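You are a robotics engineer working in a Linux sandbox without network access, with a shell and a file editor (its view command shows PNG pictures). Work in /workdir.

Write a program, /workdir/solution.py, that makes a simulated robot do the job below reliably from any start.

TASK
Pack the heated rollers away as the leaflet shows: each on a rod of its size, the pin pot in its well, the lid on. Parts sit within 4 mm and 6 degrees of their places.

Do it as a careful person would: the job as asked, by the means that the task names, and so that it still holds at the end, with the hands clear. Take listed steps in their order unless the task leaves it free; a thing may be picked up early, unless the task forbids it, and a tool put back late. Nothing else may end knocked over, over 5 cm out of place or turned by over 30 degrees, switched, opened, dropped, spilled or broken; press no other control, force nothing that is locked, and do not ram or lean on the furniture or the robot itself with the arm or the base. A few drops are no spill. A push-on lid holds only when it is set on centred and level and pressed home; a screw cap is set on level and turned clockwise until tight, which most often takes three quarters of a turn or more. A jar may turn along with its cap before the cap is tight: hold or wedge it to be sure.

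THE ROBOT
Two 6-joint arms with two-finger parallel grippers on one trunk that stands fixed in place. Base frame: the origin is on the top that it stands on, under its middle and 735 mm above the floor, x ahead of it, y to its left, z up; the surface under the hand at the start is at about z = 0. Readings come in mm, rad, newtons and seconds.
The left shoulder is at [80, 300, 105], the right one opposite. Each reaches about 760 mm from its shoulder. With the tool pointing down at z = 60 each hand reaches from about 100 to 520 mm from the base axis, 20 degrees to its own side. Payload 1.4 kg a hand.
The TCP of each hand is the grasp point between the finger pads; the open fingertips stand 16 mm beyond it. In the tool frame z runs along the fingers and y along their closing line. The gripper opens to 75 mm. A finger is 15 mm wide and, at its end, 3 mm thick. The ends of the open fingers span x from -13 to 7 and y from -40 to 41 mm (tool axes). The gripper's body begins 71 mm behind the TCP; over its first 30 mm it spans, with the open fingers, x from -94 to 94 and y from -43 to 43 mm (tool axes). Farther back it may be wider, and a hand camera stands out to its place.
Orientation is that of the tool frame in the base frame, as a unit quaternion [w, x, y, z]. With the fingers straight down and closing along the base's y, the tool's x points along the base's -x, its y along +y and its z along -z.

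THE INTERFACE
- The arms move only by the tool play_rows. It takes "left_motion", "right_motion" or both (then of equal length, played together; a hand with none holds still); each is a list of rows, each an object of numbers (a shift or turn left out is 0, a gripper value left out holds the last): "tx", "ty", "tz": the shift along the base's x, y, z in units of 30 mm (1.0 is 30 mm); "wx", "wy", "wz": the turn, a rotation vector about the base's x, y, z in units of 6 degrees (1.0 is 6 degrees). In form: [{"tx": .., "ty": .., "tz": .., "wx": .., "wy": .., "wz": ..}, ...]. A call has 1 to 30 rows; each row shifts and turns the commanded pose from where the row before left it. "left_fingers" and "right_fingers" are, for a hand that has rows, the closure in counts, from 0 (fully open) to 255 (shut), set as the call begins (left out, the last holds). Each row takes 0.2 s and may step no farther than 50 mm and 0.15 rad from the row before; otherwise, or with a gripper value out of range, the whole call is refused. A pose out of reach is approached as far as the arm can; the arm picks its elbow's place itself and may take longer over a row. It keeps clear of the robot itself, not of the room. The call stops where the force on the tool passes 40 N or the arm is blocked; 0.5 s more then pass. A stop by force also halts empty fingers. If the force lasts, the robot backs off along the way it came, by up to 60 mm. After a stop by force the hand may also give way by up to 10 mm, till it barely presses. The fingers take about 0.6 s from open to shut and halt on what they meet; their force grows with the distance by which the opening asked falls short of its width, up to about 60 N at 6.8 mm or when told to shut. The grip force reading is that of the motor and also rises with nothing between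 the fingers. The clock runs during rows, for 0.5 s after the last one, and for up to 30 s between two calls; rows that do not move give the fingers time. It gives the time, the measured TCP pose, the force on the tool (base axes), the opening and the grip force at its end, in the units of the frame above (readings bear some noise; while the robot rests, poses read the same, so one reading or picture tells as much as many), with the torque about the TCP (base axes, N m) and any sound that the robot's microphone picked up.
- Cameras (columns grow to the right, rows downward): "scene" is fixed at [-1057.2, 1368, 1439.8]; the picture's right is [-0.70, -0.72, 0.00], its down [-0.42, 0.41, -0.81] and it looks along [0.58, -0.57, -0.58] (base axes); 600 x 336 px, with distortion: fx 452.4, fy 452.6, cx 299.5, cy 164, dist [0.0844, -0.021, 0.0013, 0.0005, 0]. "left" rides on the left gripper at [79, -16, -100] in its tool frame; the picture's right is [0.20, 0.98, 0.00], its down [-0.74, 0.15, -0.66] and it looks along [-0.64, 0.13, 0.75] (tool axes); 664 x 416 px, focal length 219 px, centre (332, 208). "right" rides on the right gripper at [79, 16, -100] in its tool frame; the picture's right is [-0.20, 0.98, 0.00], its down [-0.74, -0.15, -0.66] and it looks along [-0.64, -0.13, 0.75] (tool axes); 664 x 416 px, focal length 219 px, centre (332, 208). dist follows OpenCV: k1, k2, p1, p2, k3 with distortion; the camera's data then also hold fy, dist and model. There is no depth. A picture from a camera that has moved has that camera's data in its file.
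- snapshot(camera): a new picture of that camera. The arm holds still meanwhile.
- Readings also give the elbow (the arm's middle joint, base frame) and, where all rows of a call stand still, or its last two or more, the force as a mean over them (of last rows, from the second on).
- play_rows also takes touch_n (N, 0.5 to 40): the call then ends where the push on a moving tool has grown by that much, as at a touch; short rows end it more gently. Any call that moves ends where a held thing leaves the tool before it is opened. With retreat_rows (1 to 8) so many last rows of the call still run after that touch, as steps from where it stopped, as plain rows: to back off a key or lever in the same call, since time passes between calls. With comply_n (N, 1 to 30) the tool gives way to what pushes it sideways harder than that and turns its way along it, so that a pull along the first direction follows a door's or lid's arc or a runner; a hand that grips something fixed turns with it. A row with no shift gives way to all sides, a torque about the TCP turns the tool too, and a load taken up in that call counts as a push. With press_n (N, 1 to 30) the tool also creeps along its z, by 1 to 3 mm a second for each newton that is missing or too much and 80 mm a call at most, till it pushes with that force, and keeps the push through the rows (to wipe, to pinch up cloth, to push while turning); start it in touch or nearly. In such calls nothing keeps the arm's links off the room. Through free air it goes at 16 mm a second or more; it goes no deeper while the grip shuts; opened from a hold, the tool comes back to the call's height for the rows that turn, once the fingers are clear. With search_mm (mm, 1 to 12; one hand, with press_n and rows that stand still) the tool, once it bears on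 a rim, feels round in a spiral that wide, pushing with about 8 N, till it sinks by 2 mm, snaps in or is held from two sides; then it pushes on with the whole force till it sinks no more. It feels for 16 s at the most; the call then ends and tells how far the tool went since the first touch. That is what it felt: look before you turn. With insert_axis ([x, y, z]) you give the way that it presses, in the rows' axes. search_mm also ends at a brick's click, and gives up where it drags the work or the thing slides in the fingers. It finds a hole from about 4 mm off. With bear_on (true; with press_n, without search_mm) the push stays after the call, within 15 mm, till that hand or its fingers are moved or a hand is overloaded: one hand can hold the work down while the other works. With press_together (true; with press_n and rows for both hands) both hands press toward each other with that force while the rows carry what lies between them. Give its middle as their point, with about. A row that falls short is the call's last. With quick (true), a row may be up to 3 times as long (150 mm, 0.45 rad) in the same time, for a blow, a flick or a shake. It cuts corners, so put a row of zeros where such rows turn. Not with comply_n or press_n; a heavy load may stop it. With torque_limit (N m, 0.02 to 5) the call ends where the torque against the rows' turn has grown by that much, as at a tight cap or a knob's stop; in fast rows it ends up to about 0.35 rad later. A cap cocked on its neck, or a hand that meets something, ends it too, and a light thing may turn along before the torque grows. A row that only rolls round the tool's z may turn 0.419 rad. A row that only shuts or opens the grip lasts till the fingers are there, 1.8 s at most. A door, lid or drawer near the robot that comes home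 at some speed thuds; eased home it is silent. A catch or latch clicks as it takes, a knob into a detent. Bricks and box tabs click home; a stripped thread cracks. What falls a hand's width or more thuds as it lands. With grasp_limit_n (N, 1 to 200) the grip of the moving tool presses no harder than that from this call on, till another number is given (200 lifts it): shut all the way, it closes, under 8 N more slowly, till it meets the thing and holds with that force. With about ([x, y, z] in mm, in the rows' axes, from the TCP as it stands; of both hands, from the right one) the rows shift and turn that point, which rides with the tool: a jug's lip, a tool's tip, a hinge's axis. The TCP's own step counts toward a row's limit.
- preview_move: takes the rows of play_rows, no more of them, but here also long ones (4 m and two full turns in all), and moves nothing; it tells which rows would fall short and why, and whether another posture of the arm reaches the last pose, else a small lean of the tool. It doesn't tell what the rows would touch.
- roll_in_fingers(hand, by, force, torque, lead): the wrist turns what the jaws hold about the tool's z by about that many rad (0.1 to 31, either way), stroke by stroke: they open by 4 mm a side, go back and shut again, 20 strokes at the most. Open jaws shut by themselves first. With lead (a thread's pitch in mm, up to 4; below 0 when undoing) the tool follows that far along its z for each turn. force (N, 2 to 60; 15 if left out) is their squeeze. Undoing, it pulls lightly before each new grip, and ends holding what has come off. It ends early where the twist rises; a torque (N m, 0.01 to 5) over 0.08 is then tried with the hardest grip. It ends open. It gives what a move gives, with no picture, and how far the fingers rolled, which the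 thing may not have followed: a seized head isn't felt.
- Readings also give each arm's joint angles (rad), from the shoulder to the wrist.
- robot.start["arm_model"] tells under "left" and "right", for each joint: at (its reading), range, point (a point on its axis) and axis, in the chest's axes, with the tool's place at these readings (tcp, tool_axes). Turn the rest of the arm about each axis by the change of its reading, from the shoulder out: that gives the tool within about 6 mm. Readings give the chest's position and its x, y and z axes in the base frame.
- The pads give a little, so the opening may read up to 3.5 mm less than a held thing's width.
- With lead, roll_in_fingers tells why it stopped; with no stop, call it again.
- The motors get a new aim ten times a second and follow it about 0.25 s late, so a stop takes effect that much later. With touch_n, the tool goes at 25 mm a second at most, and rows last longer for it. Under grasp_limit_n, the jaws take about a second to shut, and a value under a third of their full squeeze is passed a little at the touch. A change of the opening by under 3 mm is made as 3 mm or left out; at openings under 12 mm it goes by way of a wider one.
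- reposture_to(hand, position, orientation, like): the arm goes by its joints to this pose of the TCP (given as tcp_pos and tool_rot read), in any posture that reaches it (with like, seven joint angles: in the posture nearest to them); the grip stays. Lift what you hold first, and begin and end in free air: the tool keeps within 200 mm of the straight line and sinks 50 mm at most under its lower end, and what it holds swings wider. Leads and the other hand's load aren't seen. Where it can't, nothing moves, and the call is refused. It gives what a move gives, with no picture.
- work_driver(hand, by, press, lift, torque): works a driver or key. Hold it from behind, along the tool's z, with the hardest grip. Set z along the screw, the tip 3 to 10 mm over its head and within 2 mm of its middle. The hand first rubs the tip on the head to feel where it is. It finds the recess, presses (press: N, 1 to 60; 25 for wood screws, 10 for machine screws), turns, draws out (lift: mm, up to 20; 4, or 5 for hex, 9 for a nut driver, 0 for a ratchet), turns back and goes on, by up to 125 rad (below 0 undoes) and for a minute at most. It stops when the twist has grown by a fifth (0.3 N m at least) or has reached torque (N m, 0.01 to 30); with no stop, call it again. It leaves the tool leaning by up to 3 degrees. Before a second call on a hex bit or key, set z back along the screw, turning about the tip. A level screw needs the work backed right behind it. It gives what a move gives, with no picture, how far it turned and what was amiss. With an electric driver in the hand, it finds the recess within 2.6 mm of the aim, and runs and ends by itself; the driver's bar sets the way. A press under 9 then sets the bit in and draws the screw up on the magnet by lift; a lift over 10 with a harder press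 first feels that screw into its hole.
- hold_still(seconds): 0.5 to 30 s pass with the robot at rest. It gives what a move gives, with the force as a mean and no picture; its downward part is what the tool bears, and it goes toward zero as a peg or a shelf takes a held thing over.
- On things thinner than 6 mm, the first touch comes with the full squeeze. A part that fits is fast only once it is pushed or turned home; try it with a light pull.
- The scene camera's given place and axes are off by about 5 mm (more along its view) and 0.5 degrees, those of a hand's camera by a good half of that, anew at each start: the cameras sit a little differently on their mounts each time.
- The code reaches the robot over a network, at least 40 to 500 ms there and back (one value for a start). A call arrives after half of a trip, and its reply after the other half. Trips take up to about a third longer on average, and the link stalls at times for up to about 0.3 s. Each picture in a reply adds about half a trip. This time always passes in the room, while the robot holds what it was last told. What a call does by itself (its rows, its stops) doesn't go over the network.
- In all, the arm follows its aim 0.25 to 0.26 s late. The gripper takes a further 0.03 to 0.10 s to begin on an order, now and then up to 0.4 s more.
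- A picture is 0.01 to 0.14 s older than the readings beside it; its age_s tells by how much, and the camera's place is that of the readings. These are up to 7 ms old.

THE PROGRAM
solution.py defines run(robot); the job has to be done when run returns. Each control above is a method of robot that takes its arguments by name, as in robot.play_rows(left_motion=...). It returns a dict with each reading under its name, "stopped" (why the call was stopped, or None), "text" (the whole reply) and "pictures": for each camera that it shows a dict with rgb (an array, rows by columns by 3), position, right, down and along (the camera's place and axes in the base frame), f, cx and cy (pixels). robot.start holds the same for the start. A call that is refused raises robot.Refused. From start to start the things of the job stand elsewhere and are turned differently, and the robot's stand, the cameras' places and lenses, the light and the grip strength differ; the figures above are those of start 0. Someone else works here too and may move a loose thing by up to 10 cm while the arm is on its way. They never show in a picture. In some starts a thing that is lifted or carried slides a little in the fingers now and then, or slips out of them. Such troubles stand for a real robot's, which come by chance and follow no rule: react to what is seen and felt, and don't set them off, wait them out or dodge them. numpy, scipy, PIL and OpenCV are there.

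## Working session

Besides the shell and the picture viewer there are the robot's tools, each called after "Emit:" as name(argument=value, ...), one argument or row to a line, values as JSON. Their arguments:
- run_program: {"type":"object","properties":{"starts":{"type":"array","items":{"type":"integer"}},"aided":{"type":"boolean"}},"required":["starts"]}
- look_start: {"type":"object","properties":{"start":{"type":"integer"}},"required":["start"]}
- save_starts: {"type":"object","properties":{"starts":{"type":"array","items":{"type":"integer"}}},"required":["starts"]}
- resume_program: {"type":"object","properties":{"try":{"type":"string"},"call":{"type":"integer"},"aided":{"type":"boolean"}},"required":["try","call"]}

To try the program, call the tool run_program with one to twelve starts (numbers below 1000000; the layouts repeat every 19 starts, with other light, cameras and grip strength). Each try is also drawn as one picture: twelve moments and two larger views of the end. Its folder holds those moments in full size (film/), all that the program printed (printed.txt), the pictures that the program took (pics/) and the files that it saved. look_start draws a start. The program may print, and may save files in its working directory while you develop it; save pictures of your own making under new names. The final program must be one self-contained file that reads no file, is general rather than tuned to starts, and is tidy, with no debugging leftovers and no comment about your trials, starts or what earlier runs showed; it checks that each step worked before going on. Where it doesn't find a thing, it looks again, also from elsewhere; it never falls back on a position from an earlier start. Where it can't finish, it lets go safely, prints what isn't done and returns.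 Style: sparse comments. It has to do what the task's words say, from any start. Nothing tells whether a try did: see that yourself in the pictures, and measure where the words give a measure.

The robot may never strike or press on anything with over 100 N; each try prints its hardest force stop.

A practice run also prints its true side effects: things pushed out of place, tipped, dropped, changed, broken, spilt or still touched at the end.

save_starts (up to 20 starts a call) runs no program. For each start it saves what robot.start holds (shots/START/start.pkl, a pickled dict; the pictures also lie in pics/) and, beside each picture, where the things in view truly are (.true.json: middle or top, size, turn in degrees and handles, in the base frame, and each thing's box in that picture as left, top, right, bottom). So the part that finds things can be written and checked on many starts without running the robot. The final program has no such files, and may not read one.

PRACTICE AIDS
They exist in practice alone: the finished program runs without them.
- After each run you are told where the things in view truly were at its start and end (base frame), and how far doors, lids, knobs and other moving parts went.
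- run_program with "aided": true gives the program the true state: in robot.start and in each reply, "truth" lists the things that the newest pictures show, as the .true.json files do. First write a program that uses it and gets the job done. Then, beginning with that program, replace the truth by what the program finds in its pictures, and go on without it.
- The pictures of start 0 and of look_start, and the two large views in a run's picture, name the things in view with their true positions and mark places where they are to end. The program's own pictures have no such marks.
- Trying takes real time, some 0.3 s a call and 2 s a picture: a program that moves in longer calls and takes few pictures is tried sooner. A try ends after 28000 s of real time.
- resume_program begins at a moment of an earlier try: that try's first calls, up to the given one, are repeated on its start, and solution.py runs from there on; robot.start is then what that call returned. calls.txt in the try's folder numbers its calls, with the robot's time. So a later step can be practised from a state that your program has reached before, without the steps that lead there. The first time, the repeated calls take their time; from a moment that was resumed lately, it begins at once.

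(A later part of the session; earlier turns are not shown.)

```bash
cd /workdir && cat things.py
```

```text
from vis import *
#--

# ---------------------------------------------------------------- the things


class Thing:
    """A rigid thing. T is its pose, None while its place is unknown.

    Its `colour` shows at the points `inside` and not at those `around`; `rests` are the ways it
    can rest on the table; `solids` are kept clear of, and `screens` hide what lies behind them.
    """
    T, seat, rests, screens, plain = None, None, [np.eye(4)], [], False
    sight, sure, least, turns = 650, 0.45, 30, 1

    def tint(self, view):
        """How well each pixel matches the thing's colour, from 0 to 1."""
        d = (view.hues - np.float32(self.colour[0])) / np.float32(self.colour[1])
        return np.exp(-0.5 * (d * d).sum(-1)) * ~view.blind


class Heater(Thing):
    name, turns = 'heater', 2
    colour = (30, 3, -8), (11, 4.5, 7.5)
    PLATE, LEDGE, ROD_TOP, WELL_TOP, WELL = 42.3, 36.0, 96.0, 56.2, (81.0, 0.0)
    RODS = {'large': (-82.0, 7.85), 'medium': (-25.0, 6.35), 'small': (27.0, 4.85)}
    inside, around = frame(107, 56, [PLATE]), frame(123, 72, [PLATE])

    def __init__(self, parts):
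        self.parts = parts
        self.rods = [(x, y, r) for x, r in self.RODS.values() for y in (31.0, -31.0)]
        self.posts = [drum([x, y, 69], r - 0.6, 25) for x, y, r in self.rods]
        self.screens = self.posts + [box([0, 0, 18], [124, 73, 18]), drum([*self.WELL, 49], 24, 6.5)]
        self.solids = [drum([x, y, 69], r, 27) for x, y, r in self.rods]
        self.solids += [box([0, 0, 21], [125, 74, 21]), drum([*self.WELL, 49], 25, 7)]

    def outline(self, eye):
        o = Outline()
        o.box((114.6, 63.7), self.LEDGE, self.PLATE, DARK, eye)
        for x, y, r in self.rods:
            o.flanks(x, y, 70, 92, r - 0.3, ANY, eye)
            o.circle(np.array([x, y, 94.7]), r + 0.2, ANY, n=16)
        well = np.array([*self.WELL, self.WELL_TOP])
        o.circle(well, 24.75, BRIGHT, n=48)
        o.circle(well - 1.3 * UP, 20.3, BRIGHT, sign=-1, n=48)
        seated = {part: placed(part.seat, part.screens)[0] for part in self.parts if part.seat is not None}
        tables = [o.table(eye, self.posts + list(seated.values()))]
        for part in seated:
            rows = part.outline(eye - part.seat[:3, 3])
            rows = rows[rows[:, 2] > 17]
            rows[:, :3] += part.seat[:3, 3]
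            rows[:, -1] *= 0.4
            tables.append(rows[~hidden(eye, rows[:, :3], [s for other, s in seated.items() if other is not part])])
        return np.vstack(tables)


class Tray(Thing):
    name, plain, sure = 'tray', True, 0.55
    colour = (64, 0.3, -3), (18, 2, 4.5)
    FLOOR, HALF = 4.0, (122.5, 122.5)
    inside, around = frame(110, 110, [10]), frame(135, 135, [10])
    solids = [box([0, 0, 2], [*HALF, 2])] + [box([119.5 * s, 0, 8], [5.5, 125, 8]) for s in (1, -1)]
    solids += [box([0, 119.5 * s, 8], [125, 5.5, 8]) for s in (1, -1)]

    def outline(self, eye):
        o = Outline()
        o.box(self.HALF, 14.5, 14.5, (0.4, 0, -1, 0), eye, step=6, inset=12)
        return o.table(eye)


class Leaflet(Thing):
    name, sight, plain, sure = 'leaflet', 1000, True, 0.68
    SHEET = pose(rot([math.radians(60), 0, 0]), [0, -22.5, 128])
    inside, around = apply(SHEET, frame(185, 125, [0])), apply(SHEET, frame(240, 178, [0]))
    screens = placed(SHEET, [box([0, 0, -4], [206, 144, 2])])
    solids = placed(SHEET, [box([0, 0, -20], [212, 150, 22])]) + [box([0, 0, 4], [212, 100, 4])]

    def tint(self, view):
        """How densely each part of the picture is printed."""
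        light = view.smooth[..., 0]
        ink = cv2.morphologyEx(light, cv2.MORPH_BLACKHAT, np.ones((9, 9))) > 10
        return (cv2.GaussianBlur(np.float32(ink & ~view.blind), (0, 0), 6) * 6).clip(0, 1) * ~view.blind

    def outline(self, eye):
        o = Outline()
        for s in (1, -1):
            for a, b, side, key in (([210, -148], [210, 148], [1, 0], BRIGHT),
                                    ([-205, 148.5], [205, 148.5], [0, 1], BRIGHT if s > 0 else (0.6, 0, -0.8, 0))):
                a, b, side = (s * np.array([*v, 0.0]) for v in (a, b, side))
                o.line(apply(self.SHEET, a), apply(self.SHEET, b), self.SHEET[:3, :3] @ side, key, 8)
        return o.table(eye)


class Lid(Thing):
    name, sure, girth = 'lid', 0.4, 16.0
    colour = (59, 8, -1), (18, 2.8, 6)
    HALF, TOP, HANDLE = (118.7, 67.5), 81.7, (34.3, 7.4, 105.0)
    inside, around = frame(113, 62, [4, 80]), frame(131, 80, [-6, 92])
    screens = [box([0, 0, 94], [35, 7.5, 12])]
    solids = screens + [box([0, 0, TOP / 2], [*HALF, TOP / 2])]
    skin = np.vstack([frame(*HALF, [0, 40, TOP], 15), grid([-119, 119], [-68, 68], [0, TOP])])

    def outline(self, eye):
        o = Outline()
        o.box(self.HALF, 0, self.TOP, (-0.2, 1.2, -0.8, 0), eye)
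        o.box(self.HANDLE[:2], self.TOP + 2.7, self.HANDLE[2], (0.7, -1, 0, 0), eye, step=2, inset=2.5)
        return o.table(eye)


class Part(Thing):
    """A round part, with its origin in its middle and z along its axis."""
    sight, least = 560, 18

    def __init__(self, radius, half):
        self.radius, self.half, self.girth = radius, half, 2 * radius
        self.rests = [pose(None, UP * half), pose(rot([math.pi / 2, 0, 0]), UP * radius)]
        self.solids, self.skin = [drum([0, 0, 0], radius, half)], rings(radius, [-half, 0, half], 12)
        self.screens = [drum([0, 0, 0], radius + 0.5, half + 0.5)]
        self.around = np.vstack([rings(radius + 7, [-18, 0, 18]), rings(radius * 0.7, [-half - 9, half + 9])])


class Roller(Part):
    SIZES = {'large': (19.0, (0, 0.95, -0.15), ((42, 31, -3), (30, 8, 9))),
             'medium': (16.0, (0, 0.6, -0.8), ((34, 24, -32), (30, 8, 9))),
             'small': (13.0, (0, -0.95, -0.2), ((40, -20, -8), (30, 7, 10)))}

    def __init__(self, size):
        radius, self.key, self.colour = self.SIZES[size]
        super().__init__(radius, 31.0)
        self.name, self.bore = size + ' roller', Heater.RODS[size][1] + 0.6
        self.inside = rings(radius - 3, [-22, -8, 8, 22])
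        self.own = [drum([0, 0, 0], radius - 1.7, 28)] + [drum([0, 0, z], radius - 0.6, 1) for z in (-29.5, 29.5)]

    def outline(self, eye):
        o, bores, R = Outline(), Outline(), self.radius
        o.flanks(0, 0, -25, 25, R - 1.3, self.key + (0,), eye, 2.5)
        for axis in (UP, -UP):
            above = eye @ axis
            o.circle(axis * 27.7, R if above > 28 else R - 1.3, (-0.5,) + self.key[1:] + (0,), eye, 1, side=axis, n=40)
            if above > 36:
                o.circle(axis * 31, R - 0.3, ANY, eye, -1, n=40)
                bores.circle(axis * 29, self.bore, DARK, eye, -1)
                steep = above - 31 > math.hypot(*eye[:2])
                bores.circle(axis * (29 if steep else 31), self.bore + (0 if steep else 2), DARK, eye, 1)
            elif above > -50:
                o.circle(axis * 31, R - 0.3, ANY, eye, 1, side=axis, n=40)
        return np.vstack([o.table(eye, self.own)] + bores.rows)


class Pot(Part):
    name, sure = 'pin pot', 0.4
    colour = (57, 8, -2), (22, 2.7, 6)
    inside = rings(17, [-22, -11, 0, 11])

    def __init__(self):
        super().__init__(20.5, 27.0)

    def outline(self, eye):
        o, pink = Outline(), (0, 1.8, -0.4, 0)
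        o.flanks(0, 0, -23, 15, 20.2, pink, eye, 2.5)
        o.flanks(0, 0, 19, 26, 20.5, ANY, eye, 2.5)
        o.circle(UP * 18.7, 20.5, pink, eye, 1, side=UP, n=40)
        if eye[2] < -30:
            o.circle(UP * -27, 19.8, pink, eye, -1, n=40)
        else:
            o.circle(UP * -27, 19.8, pink, eye, 1, side=-UP, n=40)
        if eye[2] > 30:
            o.circle(UP * 27, 20.15, ANY, eye, -1, n=40)
        else:
            o.circle(UP * 27, 20.15, ANY, eye, 1, side=UP, n=40)
        return o.table(eye)


def contrast(view, thing, poses, tint):
    """For each pose, how much better the thing's colour shows inside its outline than around it."""
    means = []
    for points in (thing.inside, thing.around):
        P = points @ poses[:, :3, :3].transpose(0, 2, 1) + poses[:, None, :3, 3]
        uv = view.pixels(P)
        u, v = np.moveaxis(np.round(uv).astype(int), -1, 0)
        value = tint[v.clip(0, tint.shape[0] - 1), u.clip(0, tint.shape[1] - 1)]
        seen = view.shows(uv) & np.isfinite(value)
        means.append(((np.where(seen, value, 0)).sum(1) / (seen.sum(1) + 1e-9), seen.mean(1)))
    (inside, share), (around, _) = means
    return (inside - around) * np.sqrt(share)


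def guesses(view, thing, tint, floor, count=3):
    """The resting poses that best explain where the thing's colour shows in a picture."""
    rng = np.random.default_rng(0)
    size = np.ptp(thing.inside, axis=0).max()
    uv = np.argwhere(tint > 0.55)[:, ::-1]
    found = []
    for rest in thing.rests:
        xy = view.on_plane(uv, apply(rest, thing.inside)[:, 2].mean())[:, :2]
        xy = xy[(np.linalg.norm(xy - view.eye[:2], axis=1) < thing.sight) & (xy[:, 0] > 40)]
        if len(xy) < 25:
            continue

        def poses(x):
            T = np.tile(np.eye(4), (len(x), 1, 1))
            T[:, :3, :3] = Rotation.from_rotvec(np.outer(x[:, 2], UP)).as_matrix()
            T[:, :2, 3], T[:, 2, 3] = x[:, :2], floor(x[:, :2])
            return T @ rest

        n = 6000 if size > 100 else 1500
        x = np.column_stack([rng.choice(xy, n) + rng.normal(0, size / 6, (n, 2)), rng.uniform(-math.pi, math.pi, n)])
        for scale in (1.0, 0.4):
            best = x[np.argsort(-contrast(view, thing, poses(x), tint))[:n // 30]]
            x = np.repeat(best, 12, 0)
            x = np.vstack([best, x + rng.standard_normal(x.shape) * scale * [size / 16, size / 16, 0.15]])
        T = poses(x)
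        value, picked = contrast(view, thing, T, tint), []
        for i in np.argsort(-value):
            if value[i] < 0.15 or len(picked) == count:
                break
            if all(np.linalg.norm(x[i, :2] - x[j, :2]) > size / 2 for j in picked):
                picked.append(i)
        found += [(value[i], T[i]) for i in picked]
    return sorted(found, key=lambda guess: -guess[0])
```

```bash
cd /workdir && cat arm.py chart.py
```

```text
from things import *
#--

# ---------------------------------------------------------------- the arms


class Setback(Exception):
    """A step did not work out; the job goes on from how things now stand."""


def camera_pose(picture):
    u, _, vt = np.linalg.svd(np.array([picture['right'], picture['down'], picture['along']]).T)
    return pose(u @ vt, picture['position'])


class Arm:
    """One arm. Poses and joint angles given to it and taken from it are true ones, not readings."""
    LAG = np.array([3.0, 3.5, 3.5, 10.0, 11.0, 11.0]) / 1000
    OFFSET = np.radians([1.2, 1.2, 1.5, 2.5, 2.5, 2.5])
    PLAY = np.radians([0.2, 0.2, 0.25, 0.35, 0.35, 0.35])
    MOUNT = np.full(3, 1.5)
    REST = (32, 230, 215, 18)

    def __init__(self, robot, side):
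        start = robot.start
        self.robot, self.side, self.sign = robot, side, 1 if side == 'left' else -1
        self.chain = Chain(start['arm_model'][side], pose(np.array(start['chest axes']).T, start['chest position']))
        # The joints' lasting offsets, their passing play, and the camera's shift on its mount.
        self.error = np.zeros(15)
        self.read(start)
        self.bracket = inv(self.chain.forward(self.q)) @ camera_pose(start['pictures'][side])
        self.aim, self.sag, self.trend = self.chain.forward(self.q), np.zeros(6), np.zeros(6)
        self.load, self.held, self.last_look = None, None, self.q

    def read(self, reply):
        self.reply, self.width = reply, reply[self.side + '_width']
        self.q = self.chain.solve(quat_pose(reply[self.side + '_tool_rot'], reply[self.side + '_tcp_pos']))
        if self.q is None:
            self.q = np.array(reply[self.side + '_joint angles'])[Chain.LIVE]

    @property
    def bias(self):
        return self.error[:6] + self.error[6:12]

    @property
    def joints(self):
        return self.q + self.bias

    @property
    def tool(self):
        return self.chain.forward(self.joints)

    @property
    def mount(self):
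        return shifted(self.bracket, self.error[12:])

    @property
    def grasp(self):
        """The tool's pose in the frame of what it holds."""
        return inv(self.mount @ self.held)

    def stance(self, bearing, distance, z, lean):
        """A tool pose by its bearing (degrees, outward) and distance from the arm's foot, its height and its lean."""
        heading = math.radians(bearing) * self.sign
        place = self.chain.base[:2] + distance * np.array([math.cos(heading), math.sin(heading)])
        return tool_pose([*place, z], heading, math.radians(lean))

    def solve(self, T, slack=0.03):
        q = self.chain.solve(T)
        return q if q is not None and self.chain.slack(q - self.bias) >= slack else None

    def slopes(self, about):
        """The camera's twist about a point per unit of each error."""
        frames, J = self.chain.frames(self.joints), np.zeros((6, 15))
        for k, (T, point, axis) in enumerate(zip(frames, self.chain.point, self.chain.axis)):
            axis = T[:3, :3] @ axis
            J[:, k] = J[:, k + 6] = np.concatenate([cross(axis, about - apply(T, point)), axis])
        J[:3, 12:] = (frames[-1] @ self.chain.home)[:3, :3]
        return J

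    def view(self, picture=None):
        picture = picture or self.robot.snapshot(camera=self.side)['pictures'][self.side]
        q = self.chain.solve(camera_pose(picture) @ inv(self.bracket))
        self.q = self.q if q is None else q
        return View(picture, self.tool, self.mount, self.width)

    def play(self, aims, **options):
        """Play a list of commanded poses; True unless it was cut short."""
        for k in range(0, len(aims), 30):
            rows = []
            for T in aims[k:k + 30]:
                shift = (T[:3, 3] - self.aim[:3, 3]) / 30
                turn = np.degrees(rotvec(T[:3, :3] @ self.aim[:3, :3].T)) / 6
                rows.append(dict(zip(('tx', 'ty', 'tz', 'wx', 'wy', 'wz'), map(float, [*shift, *turn]))))
                self.aim = T
            self.read(self.robot.play_rows(**{self.side + '_motion': rows}, **options))
            if self.reply['stopped'] or 'out of reach' in self.reply['text']:
                self.aim, self.trend = self.chain.forward(self.q), np.zeros(6)
                return False
        return True

    def follow(self, path, step=32.0, free=True, **options):
        """Go through a list of postures, aiming ahead of each joint by what its friction holds back."""
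        aims, q = [], self.q
        for goal in path:
            goal = goal - self.bias
            fine = [self.chain.forward(q + (goal - q) * s) for s in np.linspace(0, 1, 7)]
            shift, turn = np.max([gap(a, b) for a, b in zip(fine, fine[1:])], axis=0) * 6
            n = math.ceil(max(shift / step, turn / 0.095, 1))
            self.trend = np.where(np.abs(goal - q) > 0.0015, np.sign(goal - q), self.trend)
            lead = self.sag + self.LAG * self.trend
            aims += [self.chain.forward(q + (goal - q) * (k + 1) / n + lead) for k in range(n)]
            q = goal
        while gap(aims[0], self.aim)[0] > 45 or gap(aims[0], self.aim)[1] > 0.14:
            aims.insert(0, blend(self.aim, aims[0], 0.5))
        done = self.play(aims + aims[-1:], **options)
        if done and free:
            self.sag = (self.sag + 0.6 * (q - self.q).clip(-0.01, 0.01)).clip(-0.04, 0.04)
        return done

    def line(self, T, **options):
        """Go straight to a pose."""
        here = self.tool
        n = math.ceil(max(gap(here, T)[0] / 20, 1))
        path = [self.solve(blend(here, T, (k + 1) / n), -0.02) for k in range(n)]
        if any(q is None for q in path):
            raise Setback(f'the {self.side} arm does not reach that far')
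        return self.follow(path, **options)

    def reach(self, T, within=1.2, **options):
        """Go straight to a pose in free air, and take up what is left of the way."""
        for _ in range(3):
            if not self.line(T, **options):
                return False
            if gap(self.tool, T)[0] < within:
                break
        return True

    def grip(self, width, force=200):
        counts = int(round(255 * (1 - min(width, 75) / 75)))
        self.play([self.aim] * (8 if width == 0 else 3), grasp_limit_n=force, **{self.side + '_fingers': counts})
from arm import *
#--

# ---------------------------------------------------------------- keeping track


def level(T):
    """The pose that has the same place and heading as T, standing level on the table."""
    return pose(rot(UP * math.atan2(T[1, 0] - T[0, 1], T[0, 0] + T[1, 1])), T[:3, 3] * [1, 1, 0])


def steered(T, axis, about=None):
    """T turned the least way that brings its z axis along `axis`."""
    z = T[:3, 2]
    turn = unit(cross(z, axis)) * math.atan2(np.linalg.norm(cross(z, axis)), z @ axis)
    return twisted(T, np.concatenate([np.zeros(3), turn]), T[:3, 3] if about is None else about)


def top_end(T):
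    """The end of a round part's axis that points up."""
    return T[:3, 2] * (1 if T[2, 2] >= 0 else -1)


class Chart:
    """Where the things are and how far the arms are from their readings, in one Kalman filter."""

    def __init__(self, arms):
        self.arms = arms
        self.parts = [Roller(size) for size in Roller.SIZES for _ in range(2)] + [Pot()]
        self.heater, self.tray, self.leaflet, self.lid = Heater(self.parts), Tray(), Leaflet(), Lid()
        self.things = [self.heater] + self.parts + [self.lid, self.tray, self.leaflet]
        self.slot, self.lost, self.fits = {}, set(self.things), {}
        for k, arm in enumerate(arms):
            self.slot[arm] = np.arange(15) + 15 * k
        for k, thing in enumerate(self.things):
            self.slot[thing] = np.arange(6) + 15 * len(arms) + 6 * k
        own = np.concatenate([Arm.OFFSET, Arm.PLAY, Arm.MOUNT]) ** 2
        self.P = np.diag(np.concatenate([own] * len(arms) + [np.ones(6 * len(self.things))]))

    def known(self):
        return [thing for thing in self.things if thing.T is not None]

    def loose(self):
        held = [arm.load for arm in self.arms]
        return [thing for thing in self.things if thing.seat is None and thing not in held]

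    def floor(self, xy):
        """Height of what a part would rest on."""
        z = np.zeros(np.shape(xy)[:-1])
        for thing, half, top in ((self.tray, Tray.HALF, Tray.FLOOR), (self.heater, (115, 64), Heater.PLATE)):
            if thing.T is not None:
                local = (xy - thing.T[:2, 3]) @ thing.T[:2, :2]
                z = np.where((np.abs(local) < half).all(-1), top, z)
        return z

    def resting(self, thing, T):
        """The nearest pose in which a thing rests properly."""
        if not isinstance(thing, Part):
            return level(T)
        z = T[:3, 2]
        standing = abs(z[2]) > 0.7
        T = steered(T, UP * np.sign(z[2]) if standing else unit(z * [1, 1, 0]))
        T[2, 3] = self.floor(T[:2, 3]) + (thing.half if standing else thing.radius)
        return T

    def put(self, thing, T, shift, turn, rise=0.5, tilt=0.4):
        """Start a thing's estimate afresh, with these spreads."""
        slot = self.slot[thing]
        thing.T = T
        self.P[slot, :] = self.P[:, slot] = 0
        rise, tilt = (0.01, 0.01) if thing.plain else (rise, tilt)
        self.P[np.ix_(slot, slot)] = spread([shift, shift, rise], [tilt, tilt, turn])
        self.lost.discard(thing)
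        self.follow_suit()

    def follow_suit(self):
        for arm in self.arms:
            if arm.load:
                arm.load.T = arm.tool @ arm.mount @ arm.held
        for thing in self.things:
            if thing.seat is not None:
                thing.T = self.heater.T @ thing.seat

    def doubt(self, arm, thing, noise):
        """How the filter's state bears on where a thing shows in an arm's picture, and the spread of that."""
        H = np.zeros((6, len(self.P)))
        H[:, self.slot[arm]], H[:, self.slot[thing]] = -arm.slopes(thing.T[:3, 3]), np.eye(6)
        return H, H @ self.P @ H.T + spread(0.3 * noise, 0.15 * noise)

    def others(self, thing):
        """The other things whose places are known; what sits on the heater counts as part of it."""
        return [other for other in self.known() if other is not thing and other not in self.lost
                and (other.seat is None or thing is not self.heater and self.heater not in self.lost)]

    def screens(self, thing):
        return [solid for other in self.others(thing) for solid in placed(other.T, other.screens)]

    def absorb(self, arm, view, thing, start, noise):
        """Fit a thing from a good first guess and update the filter with it, if it fits as expected."""
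        H, C = self.doubt(arm, thing, noise)
        fit = refine(view, thing.outline, start, thing.T, C, self.screens(thing), blur=1.3)
        if fit.score < thing.sure or fit.mass < thing.least:
            return False
        x = twist_between(thing.T, fit.T, thing.T[:3, 3])
        if x @ np.linalg.solve(C, x) > 40:
            return False
        K = self.P @ H.T @ np.linalg.inv(C)
        gained, change = K @ (C - np.linalg.inv(np.linalg.inv(C) + fit.info)) @ K.T, K @ x
        if thing.plain:
            rest = np.delete(np.arange(len(change)), self.slot[thing])
            gained[np.ix_(rest, rest)] = change[rest] = 0
        self.P -= (gained + gained.T) / 2
        for other in self.arms:
            other.error += change[self.slot[other]]
        for other in self.known():
            other.T = twisted(other.T, change[self.slot[other]], other.T[:3, 3])
        self.follow_suit()
        view.place(arm.tool, arm.mount)
        self.fits[thing] = fit
        self.lost.discard(thing)
        return True

    def adopt(self, arm, view, thing, fit, noise):
        """Take a thing to be where a fit found it."""
        before = thing.T, self.P.copy(), set(self.lost)
        self.put(thing, self.resting(thing, fit.T), 40, 30, 3 if self.tray.T is None else 0.5)
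        if self.absorb(arm, view, thing, fit.T, noise) and self.fits[thing].score > 0.88 * fit.score:
            return True
        if isinstance(thing, Part) and fit.score > 0.6 and -4 < fit.T[2, 3] - thing.T[2, 3] < 30:
            self.put(thing, fit.T, 40, 30, 15, 25)
            return self.absorb(arm, view, thing, fit.T, noise)
        thing.T, self.P, self.lost = before
        self.fits.pop(thing, None)
        self.follow_suit()
        return False

    def tint(self, view, thing):
        """Where a thing's colour shows; the other known things are left out."""
        tint = thing.tint(view)
        for other in self.others(thing):
            behind = other is self.tray and thing is not self.leaflet or other is self.heater and isinstance(thing, Part)
            if not behind and (other is not self.lid or thing is not self.heater):
                for solid in placed(other.T, other.screens if other is self.leaflet else other.solids):
                    tint[view.covered(solid)] = np.nan
        return tint

    def trued(self, arm):
        """Whether the tilt of the arm's camera is known well."""
        J = arm.slopes(np.zeros(3))[3:5]
        return np.trace(J @ self.P[np.ix_(self.slot[arm], self.slot[arm])] @ J.T) < math.radians(1.5) ** 2

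    def possible(self, thing, T):
        """A thing is on the table in front of the robot, and not where another one is."""
        if T[0, 3] < 20 or thing.plain and T[2, 2] < 0.995:
            return False
        others = [other for other in self.others(thing) if other is not self.tray]
        if thing is self.tray:
            on_it = [p for p in others if isinstance(p, Part) and np.abs(apply(inv(T), p.T[:3, 3])[:2]).max() < 115]
            return len(on_it) > 1 if thing.T is None else gap(T, thing.T)[0] < 150
        if thing is self.leaflet and unit(T[:3, 3]) @ T[:3, 1] < 0.7:
            return False
        solids = [s for o in others for s in placed(o.T, o.solids)]
        return not solids or Room(solids).distance(apply(T, thing.inside)).min() > -7

    def seek(self, arm, view, thing, noise):
        """Search a whole picture for a thing."""
        tint, screens, best = self.tint(view, thing), self.screens(thing), NO_FIT
        if thing.plain and not self.trued(arm):
            return False
        floor = self.floor if isinstance(thing, Part) else lambda xy: 0.0
        for _, T in guesses(view, thing, tint, floor)[:4]:
            ray = T[:3, 3] - view.eye
            cov = spread(0.04 * np.ptp(thing.around, axis=0).max(), [3, 3, 8 if isinstance(thing, Part) else 6])
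            cov[:3, :3] += np.outer(ray, ray) * 0.06 ** 2
            for k in range(thing.turns):
                prior = T @ pose(rot(UP * math.pi * k))
                fit = hunt(view, thing.outline, prior, cov, screens, tries=1500, modes=3)
                if (fit.score > max(best.score, thing.sure + 0.1) and fit.traced.share > 0.45
                        and contrast(view, thing, fit.T[None], tint)[0] > 0.15 and self.possible(thing, fit.T)):
                    best = fit
        return best.T is not None and self.adopt(arm, view, thing, best, noise)

    def track(self, arm, view, thing, noise, wanted):
        """Find a known thing where it was, or near there, or anywhere in the picture."""
        screens = self.screens(thing)
        share = Traced(view, thing.outline, thing.T, screens).share
        if not wanted and (share < 0.45 or np.linalg.norm(thing.T[:3, 3] - view.eye) > thing.sight):
            return
        slot = np.ix_(self.slot[thing], self.slot[thing])
        self.P[slot] += spread([0.7, 0.7, 0], [0, 0, 0.3]) * (1 if wanted else 0.1)
        _, C = self.doubt(arm, thing, noise)
        fit = hunt(view, thing.outline, thing.T, C, screens, tries=500, modes=2)
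        if fit.score < thing.sure + 0.15:
            wide = hunt(view, thing.outline, thing.T, C + spread([9, 9, 0], [0, 0, 5]), screens)
            if wide.score > fit.score + 0.1 and wide.mass > thing.least and self.adopt(arm, view, thing, wide, noise):
                return
        if fit.T is not None and self.absorb(arm, view, thing, fit.T, noise):
            return
        if (wanted or share > 0.7) and not self.seek(arm, view, thing, noise):
            if wanted or contrast(view, thing, thing.T[None], self.tint(view, thing))[0] < 0.06:
                self.lost.add(thing)

    def feel(self, arm, view):
        """Measure how the held thing sits in the fingers."""
        thing, screens = arm.load, self.screens(arm.load)
        prior = view.T @ arm.held
        cov = spread(3, 6, view.tool[:3, 3], prior[:3, 3])
        fit = hunt(view, thing.outline, prior, cov, screens, tries=1000, modes=3)
        if fit.score < thing.sure + 0.15:
            cov = spread(7, 25, view.tool[:3, 3], prior[:3, 3])
            fit = max(fit, hunt(view, thing.outline, prior, cov, screens, tries=6000), key=lambda f: f.score)
        if fit.score >= thing.sure:
            arm.held, self.fits[thing] = view.back @ fit.T, fit
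            self.follow_suit()

    def seated(self, thing):
        """Whether the last picture shows a thing on its seat."""
        fit = hunt(self.view, thing.outline, thing.T, spread([2, 2, 7], [3, 3, 2]), self.screens(thing))
        self.fits[thing] = fit
        if fit.score < thing.sure:
            return False
        return gap(fit.T, thing.T)[0] < 4.5 and fit.T[2, 2] > math.cos(0.1)

    def look(self, arm, *wanted, picture=None):
        """Take a picture and bring everything in it up to date; True if it shows all that is wanted."""
        view = arm.view(picture)
        keep = math.exp(-np.abs(arm.q - arm.last_look).max() / 0.5) * 0.97
        arm.last_look, play = arm.q, self.slot[arm][6:12]
        self.P[play, :] *= keep
        self.P[:, play] *= keep
        self.P[play, play] += (1 - keep * keep) * Arm.PLAY ** 2
        arm.error[6:12] *= keep
        view.place(arm.tool, arm.mount)
        self.view, self.fits = view, {}
        self.follow_suit()
        if arm.load:
            self.feel(arm, view)
        for thing in sorted(self.loose(), key=lambda thing: thing in wanted):
            noise = 1 if thing in wanted else 10 if thing.plain else 4
            if thing in self.lost:
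                self.seek(arm, view, thing, noise)
            else:
                self.track(arm, view, thing, noise, thing in wanted)
        return all(thing in self.fits for thing in wanted)
```

```bash
cd /workdir && cat plan.py
```

```text
from chart import *
#--

# ---------------------------------------------------------------- planning

SAFE_HEIGHT = 116.0
FIXTURES = [box([0, 0, -500], [3000, 3000, 500]), drum([15, 0, 500], 48, 500),
            drum([60, 300, 70], 62, 70), drum([60, -300, 70], 62, 70)]


def hand_spheres(width, camera):
    """Spheres (x, y, z, radius) in the tool frame that fill the gripper and its camera."""
    spheres = []
    for z in (13, 7, 0, -8, -17, -28, -40, -52):
        r = np.interp(z, [-52, -17, 0], [12, 3.5, 1.5])
        back = np.interp(z, [-52, -44, 9], [-55, -42, -6])
        for x in np.linspace(back + r, 7 - r, 3 if z > -20 else 4):
            spheres += [[x, s * (width / 2 + r), z, r] for s in (1, -1)]
    palm = grid(np.linspace(-83, -3, 6), np.linspace(-37, 37, 5), [-77, -100], [14])
    stalk = [[*(camera + s * np.array([-75, 0, -40])), 22 - 12 * s] for s in (0, 0.3, 0.6)]
    wrist = [[-44, 0, -135, 48], [-44, 0, -185, 48], [-44, 0, -235, 45]]
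    return np.vstack([spheres, palm, stalk, wrist])


class Body:
    """An arm with a given opening and load, as spheres."""

    def __init__(self, arm, width, load=None, grasp=None):
        self.arm, self.chain = arm, arm.chain
        self.hand = hand_spheres(width, arm.mount[:3, 3])
        if load:
            self.hand = np.vstack([self.hand, np.insert(apply(inv(grasp), load.skin), 3, 1.0, axis=1)])
        elbow, wrist = self.chain.point[2:4]
        self.forearm = elbow + np.outer(np.linspace(0, 1, 5), wrist - elbow)
        self.radii = np.concatenate([self.hand[:, 3], np.full(5, 45.0)])

    def points(self, q):
        frames = self.chain.frames(q)
        return np.vstack([apply(frames[-1] @ self.chain.home, self.hand[:, :3]), apply(frames[2], self.forearm)])

    def clearance(self, q, room):
        """Distance from the room's solids, and height above the table."""
        P = self.points(q)
        return (room.distance(P) - self.radii).min(), (P[:, 2] - self.radii).min()

    def cost(self, poses, room):
        """How awkward it is to take these poses."""
        path = []
        for T in poses:
            path.append(self.arm.solve(T, 0.06))
            if path[-1] is None:
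                return math.inf
        clear = math.inf
        for q in path:
            clear = min(clear, self.clearance(q, room)[0])
            if clear < 1.5:
                return math.inf
        slack = min(self.chain.slack(q - self.arm.bias) for q in path)
        return 0.15 / slack + 8 / clear + 0.3 * path[0][5] ** 2

    def raised(self, q, rng):
        """A random posture above the given one, or None."""
        T, kind = self.chain.forward(q), rng.integers(3)
        outward = (T[:3, 3] - self.chain.base) * [1, 1, 0]
        if kind == 0:
            q = q + rng.uniform([0, -0.5, -0.5, -0.3, 0, 0], [0, 0.05, 0.2, 0.4, 0, 0])
            return q if self.chain.slack(q - self.arm.bias) > 0.06 else None
        if kind == 1:
            shift = UP * (max(130 - T[2, 3], 0) + rng.uniform(0, 110)) + unit(outward) * rng.uniform(-60, 20)
            turn = cross(unit(outward), UP) * rng.uniform(-0.2, 0.5)
            return self.arm.solve(twisted(T, np.concatenate([shift, turn]), T[:3, 3]), 0.06)
        bearing = math.degrees(math.atan2(outward[1], outward[0])) * self.arm.sign
        return self.arm.solve(self.arm.stance(*rng.uniform([bearing - 20, 180, 170, 5], [bearing + 20, 400, 270, 45])), 0.06)

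    def route(self, goal, room):
        """Postures that lead to a goal clear of the room, rising away from both ends where that is possible."""
        start, rng = self.arm.joints, np.random.default_rng(0)
        places = np.array([self.chain.forward(q)[:2, 3] for q in (start, goal)])
        ends = np.array([self.clearance(q, room) for q in (start, goal)]) - [1.5, 3]

        def fits(q, wanted, slopes):
            away = np.maximum(np.linalg.norm(places - self.chain.forward(q)[:2, 3], axis=1) - 20, 0)
            return (self.clearance(q, room) >= np.minimum(wanted, (ends + np.outer(away, slopes)).min(0))).all()

        def free(a, b, *limits):
            n = max(2, int(np.abs(b - a).max() / 0.03))
            shares = sorted((np.arange(n) + 0.5) / n, key=lambda s: abs(s - 0.5))
            return all(fits(a + (b - a) * s, *limits) for s in shares)

        for limits in (([18, SAFE_HEIGHT], [0.3, 0.8]), ([15, 0], [0.2, 0]), ([5, 0], [0, 0])):
            samples = [self.raised(start + (goal - start) * s, rng) for s in rng.uniform(-0.4, 1.4, 150).clip(0, 1)]
            nodes = np.array([start, goal] + [q for q in samples if q is not None and fits(q, *limits)][:70])
            length = (np.abs(nodes[:, None] - nodes) * [2, 2, 2, 1, 1, 0.5]).max(-1) + 0.1
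            checked = set()
            while (way := shortest(length)) is not None:
                for i, j in zip(way, way[1:]):
                    if (i, j) not in checked and not free(nodes[i], nodes[j], *limits):
                        length[i, j] = length[j, i] = np.inf
                        break
                    checked.add((i, j))
                else:
                    return nodes[way[1:]]
        raise Setback(f'no free way for the {self.arm.side} arm')


def shortest(length):
    """The nodes on the shortest way from node 0 to node 1, or None."""
    _, after = dijkstra(length, indices=1, return_predecessors=True)
    way = [0]
    while way[-1] > 1 or len(way) == 1:
        way.append(after[way[-1]])
    return way if way[-1] == 1 else None


Move = namedtuple('Move', 'cost arm T seat', defaults=(None, None, None))
NO_MOVE = Move(math.inf)
SPINS = [pose(rot(UP * a)) for a in np.arange(24) * math.pi / 12]
FLIP = pose(np.diag([1.0, -1.0, -1.0]))


def above(T, rises):
    return [shifted(T, UP * rise) for rise in rises]


def cheapest(moves):
    return min(moves, key=lambda move: move.cost, default=NO_MOVE)


class Planner:
    """Chooses grasps and places. A grasp is the tool's pose in the frame of the thing held."""
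    UPRIGHT_LEANS, LYING_LEANS = (22, 12, 30, 37), (62, 57, 67, -47)
    RISES, LID_RISES = (0, 20, 45), (0, 10, 25, 40, 58, 76)

    def __init__(self, chart):
        self.chart = chart

    def room(self, arm, *but, now=False):
        """What an arm has to keep clear of, with the other one as it is now or at rest."""
        chart, solids = self.chart, list(FIXTURES)
        for thing in chart.known():
            if thing not in but and thing is not arm.load:
                solids += placed(thing.T, thing.solids)
        for other in chart.arms:
            if other is not arm:
                frames = other.chain.frames(other.joints if now else other.chain.solve(other.stance(*Arm.REST)))
                solids += placed(frames[-1] @ other.chain.home, [box([0, 0, -115], [97, 50, 130])])
                solids += [drum(apply(T, point), 55, 55) for T, point in zip(frames[1:4], other.chain.point[1:4])]
        return Room(solids)

    @staticmethod
    def grasp(part, lean):
        back = max(0, 20 - part.radius) if abs(lean) > 45 else 0
        return tool_pose(UP * (part.half - 13), 0, math.radians(lean)) @ pose(None, -UP * back)

    @staticmethod
    def opening(thing):
        return 2 * thing.radius + 20 if isinstance(thing, Part) else 44

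    @staticmethod
    def entry(part, seat):
        """How far above its seat a part is clear of the rods and rollers."""
        return SAFE_HEIGHT - 4 - (seat[2, 3] - part.half)

    def pick(self, arm, part, T, lean, room):
        body, grasp = Body(arm, self.opening(part)), self.grasp(part, lean)
        ends = [T] if isinstance(part, Pot) else [T, T @ FLIP]
        tools = [end @ spin @ grasp for end in ends for spin in SPINS]
        return cheapest(Move(body.cost(above(tool, self.RISES), room) + 3 * tool[2, 1] ** 2, arm, tool)
                        for tool in tools if tool[2, 2] < -0.65 and abs(tool[2, 1]) < 0.55)

    def place(self, arm, part, grasp, T, rises, room):
        body = Body(arm, 2 * part.radius + 8)
        return cheapest(Move(body.cost(above(T @ spin @ grasp, rises), room), arm, T @ spin @ grasp) for spin in SPINS)

    def insertion(self, arm, part, grasp, seats, room):
        moves = []
        for seat in seats:
            top = self.entry(part, seat)
            move = self.place(arm, part, grasp, self.chart.heater.T @ seat, (0, top, top / 2), room)
            moves.append(move._replace(seat=seat))
        return cheapest(moves)

    def spots(self, part, seats):
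        """Free places for a part to stand on, the handiest first."""
        chart = self.chart
        xy = grid(np.arange(140, 441, 25), np.arange(-325, 326, 25))
        floor = chart.floor(xy)
        solids = FIXTURES[1:]
        for thing in chart.known():
            if thing is not part:
                solids += placed(thing.T, thing.solids[thing is chart.tray:])
        free = Room(solids).distance(np.column_stack([xy, floor + 8])) - part.radius
        detour = sum(np.linalg.norm(xy - T[:2, 3], axis=1) for T in (part.T, chart.heater.T @ seats[0]))
        cost = detour / 250 + 40 / np.maximum(free, 1)
        return [(cost[i], pose(None, [*xy[i], floor[i] + part.half])) for i in np.argsort(cost)
                if free[i] > 18 and floor[i] < Heater.PLATE]

    def onward(self, arm, part, grasp, seats, rooms, memo):
        """Where an arm best takes a part: onto a seat, or to a spot from where it can be put there."""
        direct = self.insertion(arm, part, grasp, seats, rooms[arm])
        tilt = math.degrees(math.acos(-grasp[2, 2]))
        direct = direct._replace(cost=direct.cost + ((tilt - 22) / 12) ** 2)
        if direct.cost < 4:
            return direct
        if not memo:
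            ways = [(self.insertion(a, part, self.grasp(part, lean), seats, rooms[a]).cost + ((lean - 22) / 12) ** 2,
                     a, lean) for a in self.chart.arms for lean in self.UPRIGHT_LEANS]
            memo['ways'] = sorted((way for way in ways if way[0] < math.inf), key=lambda way: way[0])[:3]
            memo['spots'] = self.spots(part, seats)
        relays = []
        for k, (cost, spot) in enumerate(memo['spots']):
            down = self.place(arm, part, grasp, spot, self.RISES, rooms[arm])
            if down.cost < math.inf:
                if k not in memo:
                    memo[k] = min((c + self.pick(a, part, spot, lean, rooms[a]).cost for c, a, lean in memo['ways']),
                                  default=math.inf)
                if memo[k] < math.inf:
                    relays.append(down._replace(cost=down.cost + memo[k] + cost))
            if len(relays) == 12:
                break
        return cheapest(relays + [direct])

    def fetch(self, part, seats):
        """The best way to pick a part up."""
        rooms, memo, best = {arm: self.room(arm, part) for arm in self.chart.arms}, {}, NO_MOVE
        leans = self.UPRIGHT_LEANS if abs(part.T[2, 2]) > 0.7 else self.LYING_LEANS
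        picks = [(self.pick(arm, part, part.T, lean, rooms[arm]), lean) for arm in self.chart.arms for lean in leans]
        for move, lean in sorted(picks, key=lambda pick: pick[0].cost):
            if move.cost + 0.5 < best.cost:
                then = self.onward(move.arm, part, self.grasp(part, lean), seats, rooms, memo)
                best = cheapest([best, move._replace(cost=move.cost + then.cost + 1.5 * (lean < 0))])
        return best

    @staticmethod
    def held(arm):
        """The grasp on a part, with the end that is held as its top."""
        return arm.grasp if arm.grasp[2, 3] > 0 or isinstance(arm.load, Pot) else FLIP @ arm.grasp

    def deliver(self, arm, seats):
        rooms = {a: self.room(a, arm.load) for a in self.chart.arms}
        return self.onward(arm, arm.load, self.held(arm), seats, rooms, {})

    def lid_way(self, arm, T, grasp, rises):
        """Tool poses that hold the lid this high over a pose, its far side tipped up as the reach needs; the least tip."""
        axis = T[:3, 0] * (1 if (T[:3, 3] - arm.chain.base) @ T[:3, 1] > 0 else -1)
        tip, tips, poses = 0.0, [], []
        for rise in rises:
            while True:
                tipped = twisted(T, np.concatenate([UP * Lid.HALF[1] * math.sin(tip), axis * tip]), T[:3, 3])
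                tool = shifted(tipped @ grasp, UP * rise)
                if tip > 0.65 or arm.solve(tool, 0.065) is not None:
                    break
                tip += 0.025
            tips.append(tip)
            poses.append(tool)
        return poses, tips[0]

    def lid_place(self, arm, grasp, room):
        body, moves = Body(arm, 30), []
        for spin in SPINS[::12]:
            seat = shifted(spin, UP * Heater.LEDGE)
            poses, tip = self.lid_way(arm, self.chart.heater.T @ seat, grasp, self.LID_RISES)
            if tip < 0.2:
                moves.append(Move(body.cost(poses, room) + 60 * tip + gap(poses[0], poses[-1])[1], arm, poses[-1], seat))
        return cheapest(moves)

    def lid_fetch(self):
        lid, moves = self.chart.lid, []
        for arm in self.chart.arms:
            body, room = Body(arm, self.opening(lid)), self.room(arm, lid)
            for lean in range(-30, 41, 5):
                grasp = tool_pose(UP * (Lid.TOP + 21.5), 0, math.radians(lean))
                then = self.lid_place(arm, grasp, room).cost + ((lean - 10) / 15) ** 2
                for spin in SPINS[::12]:
                    poses, tip = self.lid_way(arm, lid.T @ spin, grasp, (0, 30, 60))
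                    if tip < 0.2:
                        moves.append(Move(body.cost(poses, room) + 40 * tip + then, arm, poses[0]))
        return cheapest(moves)
```

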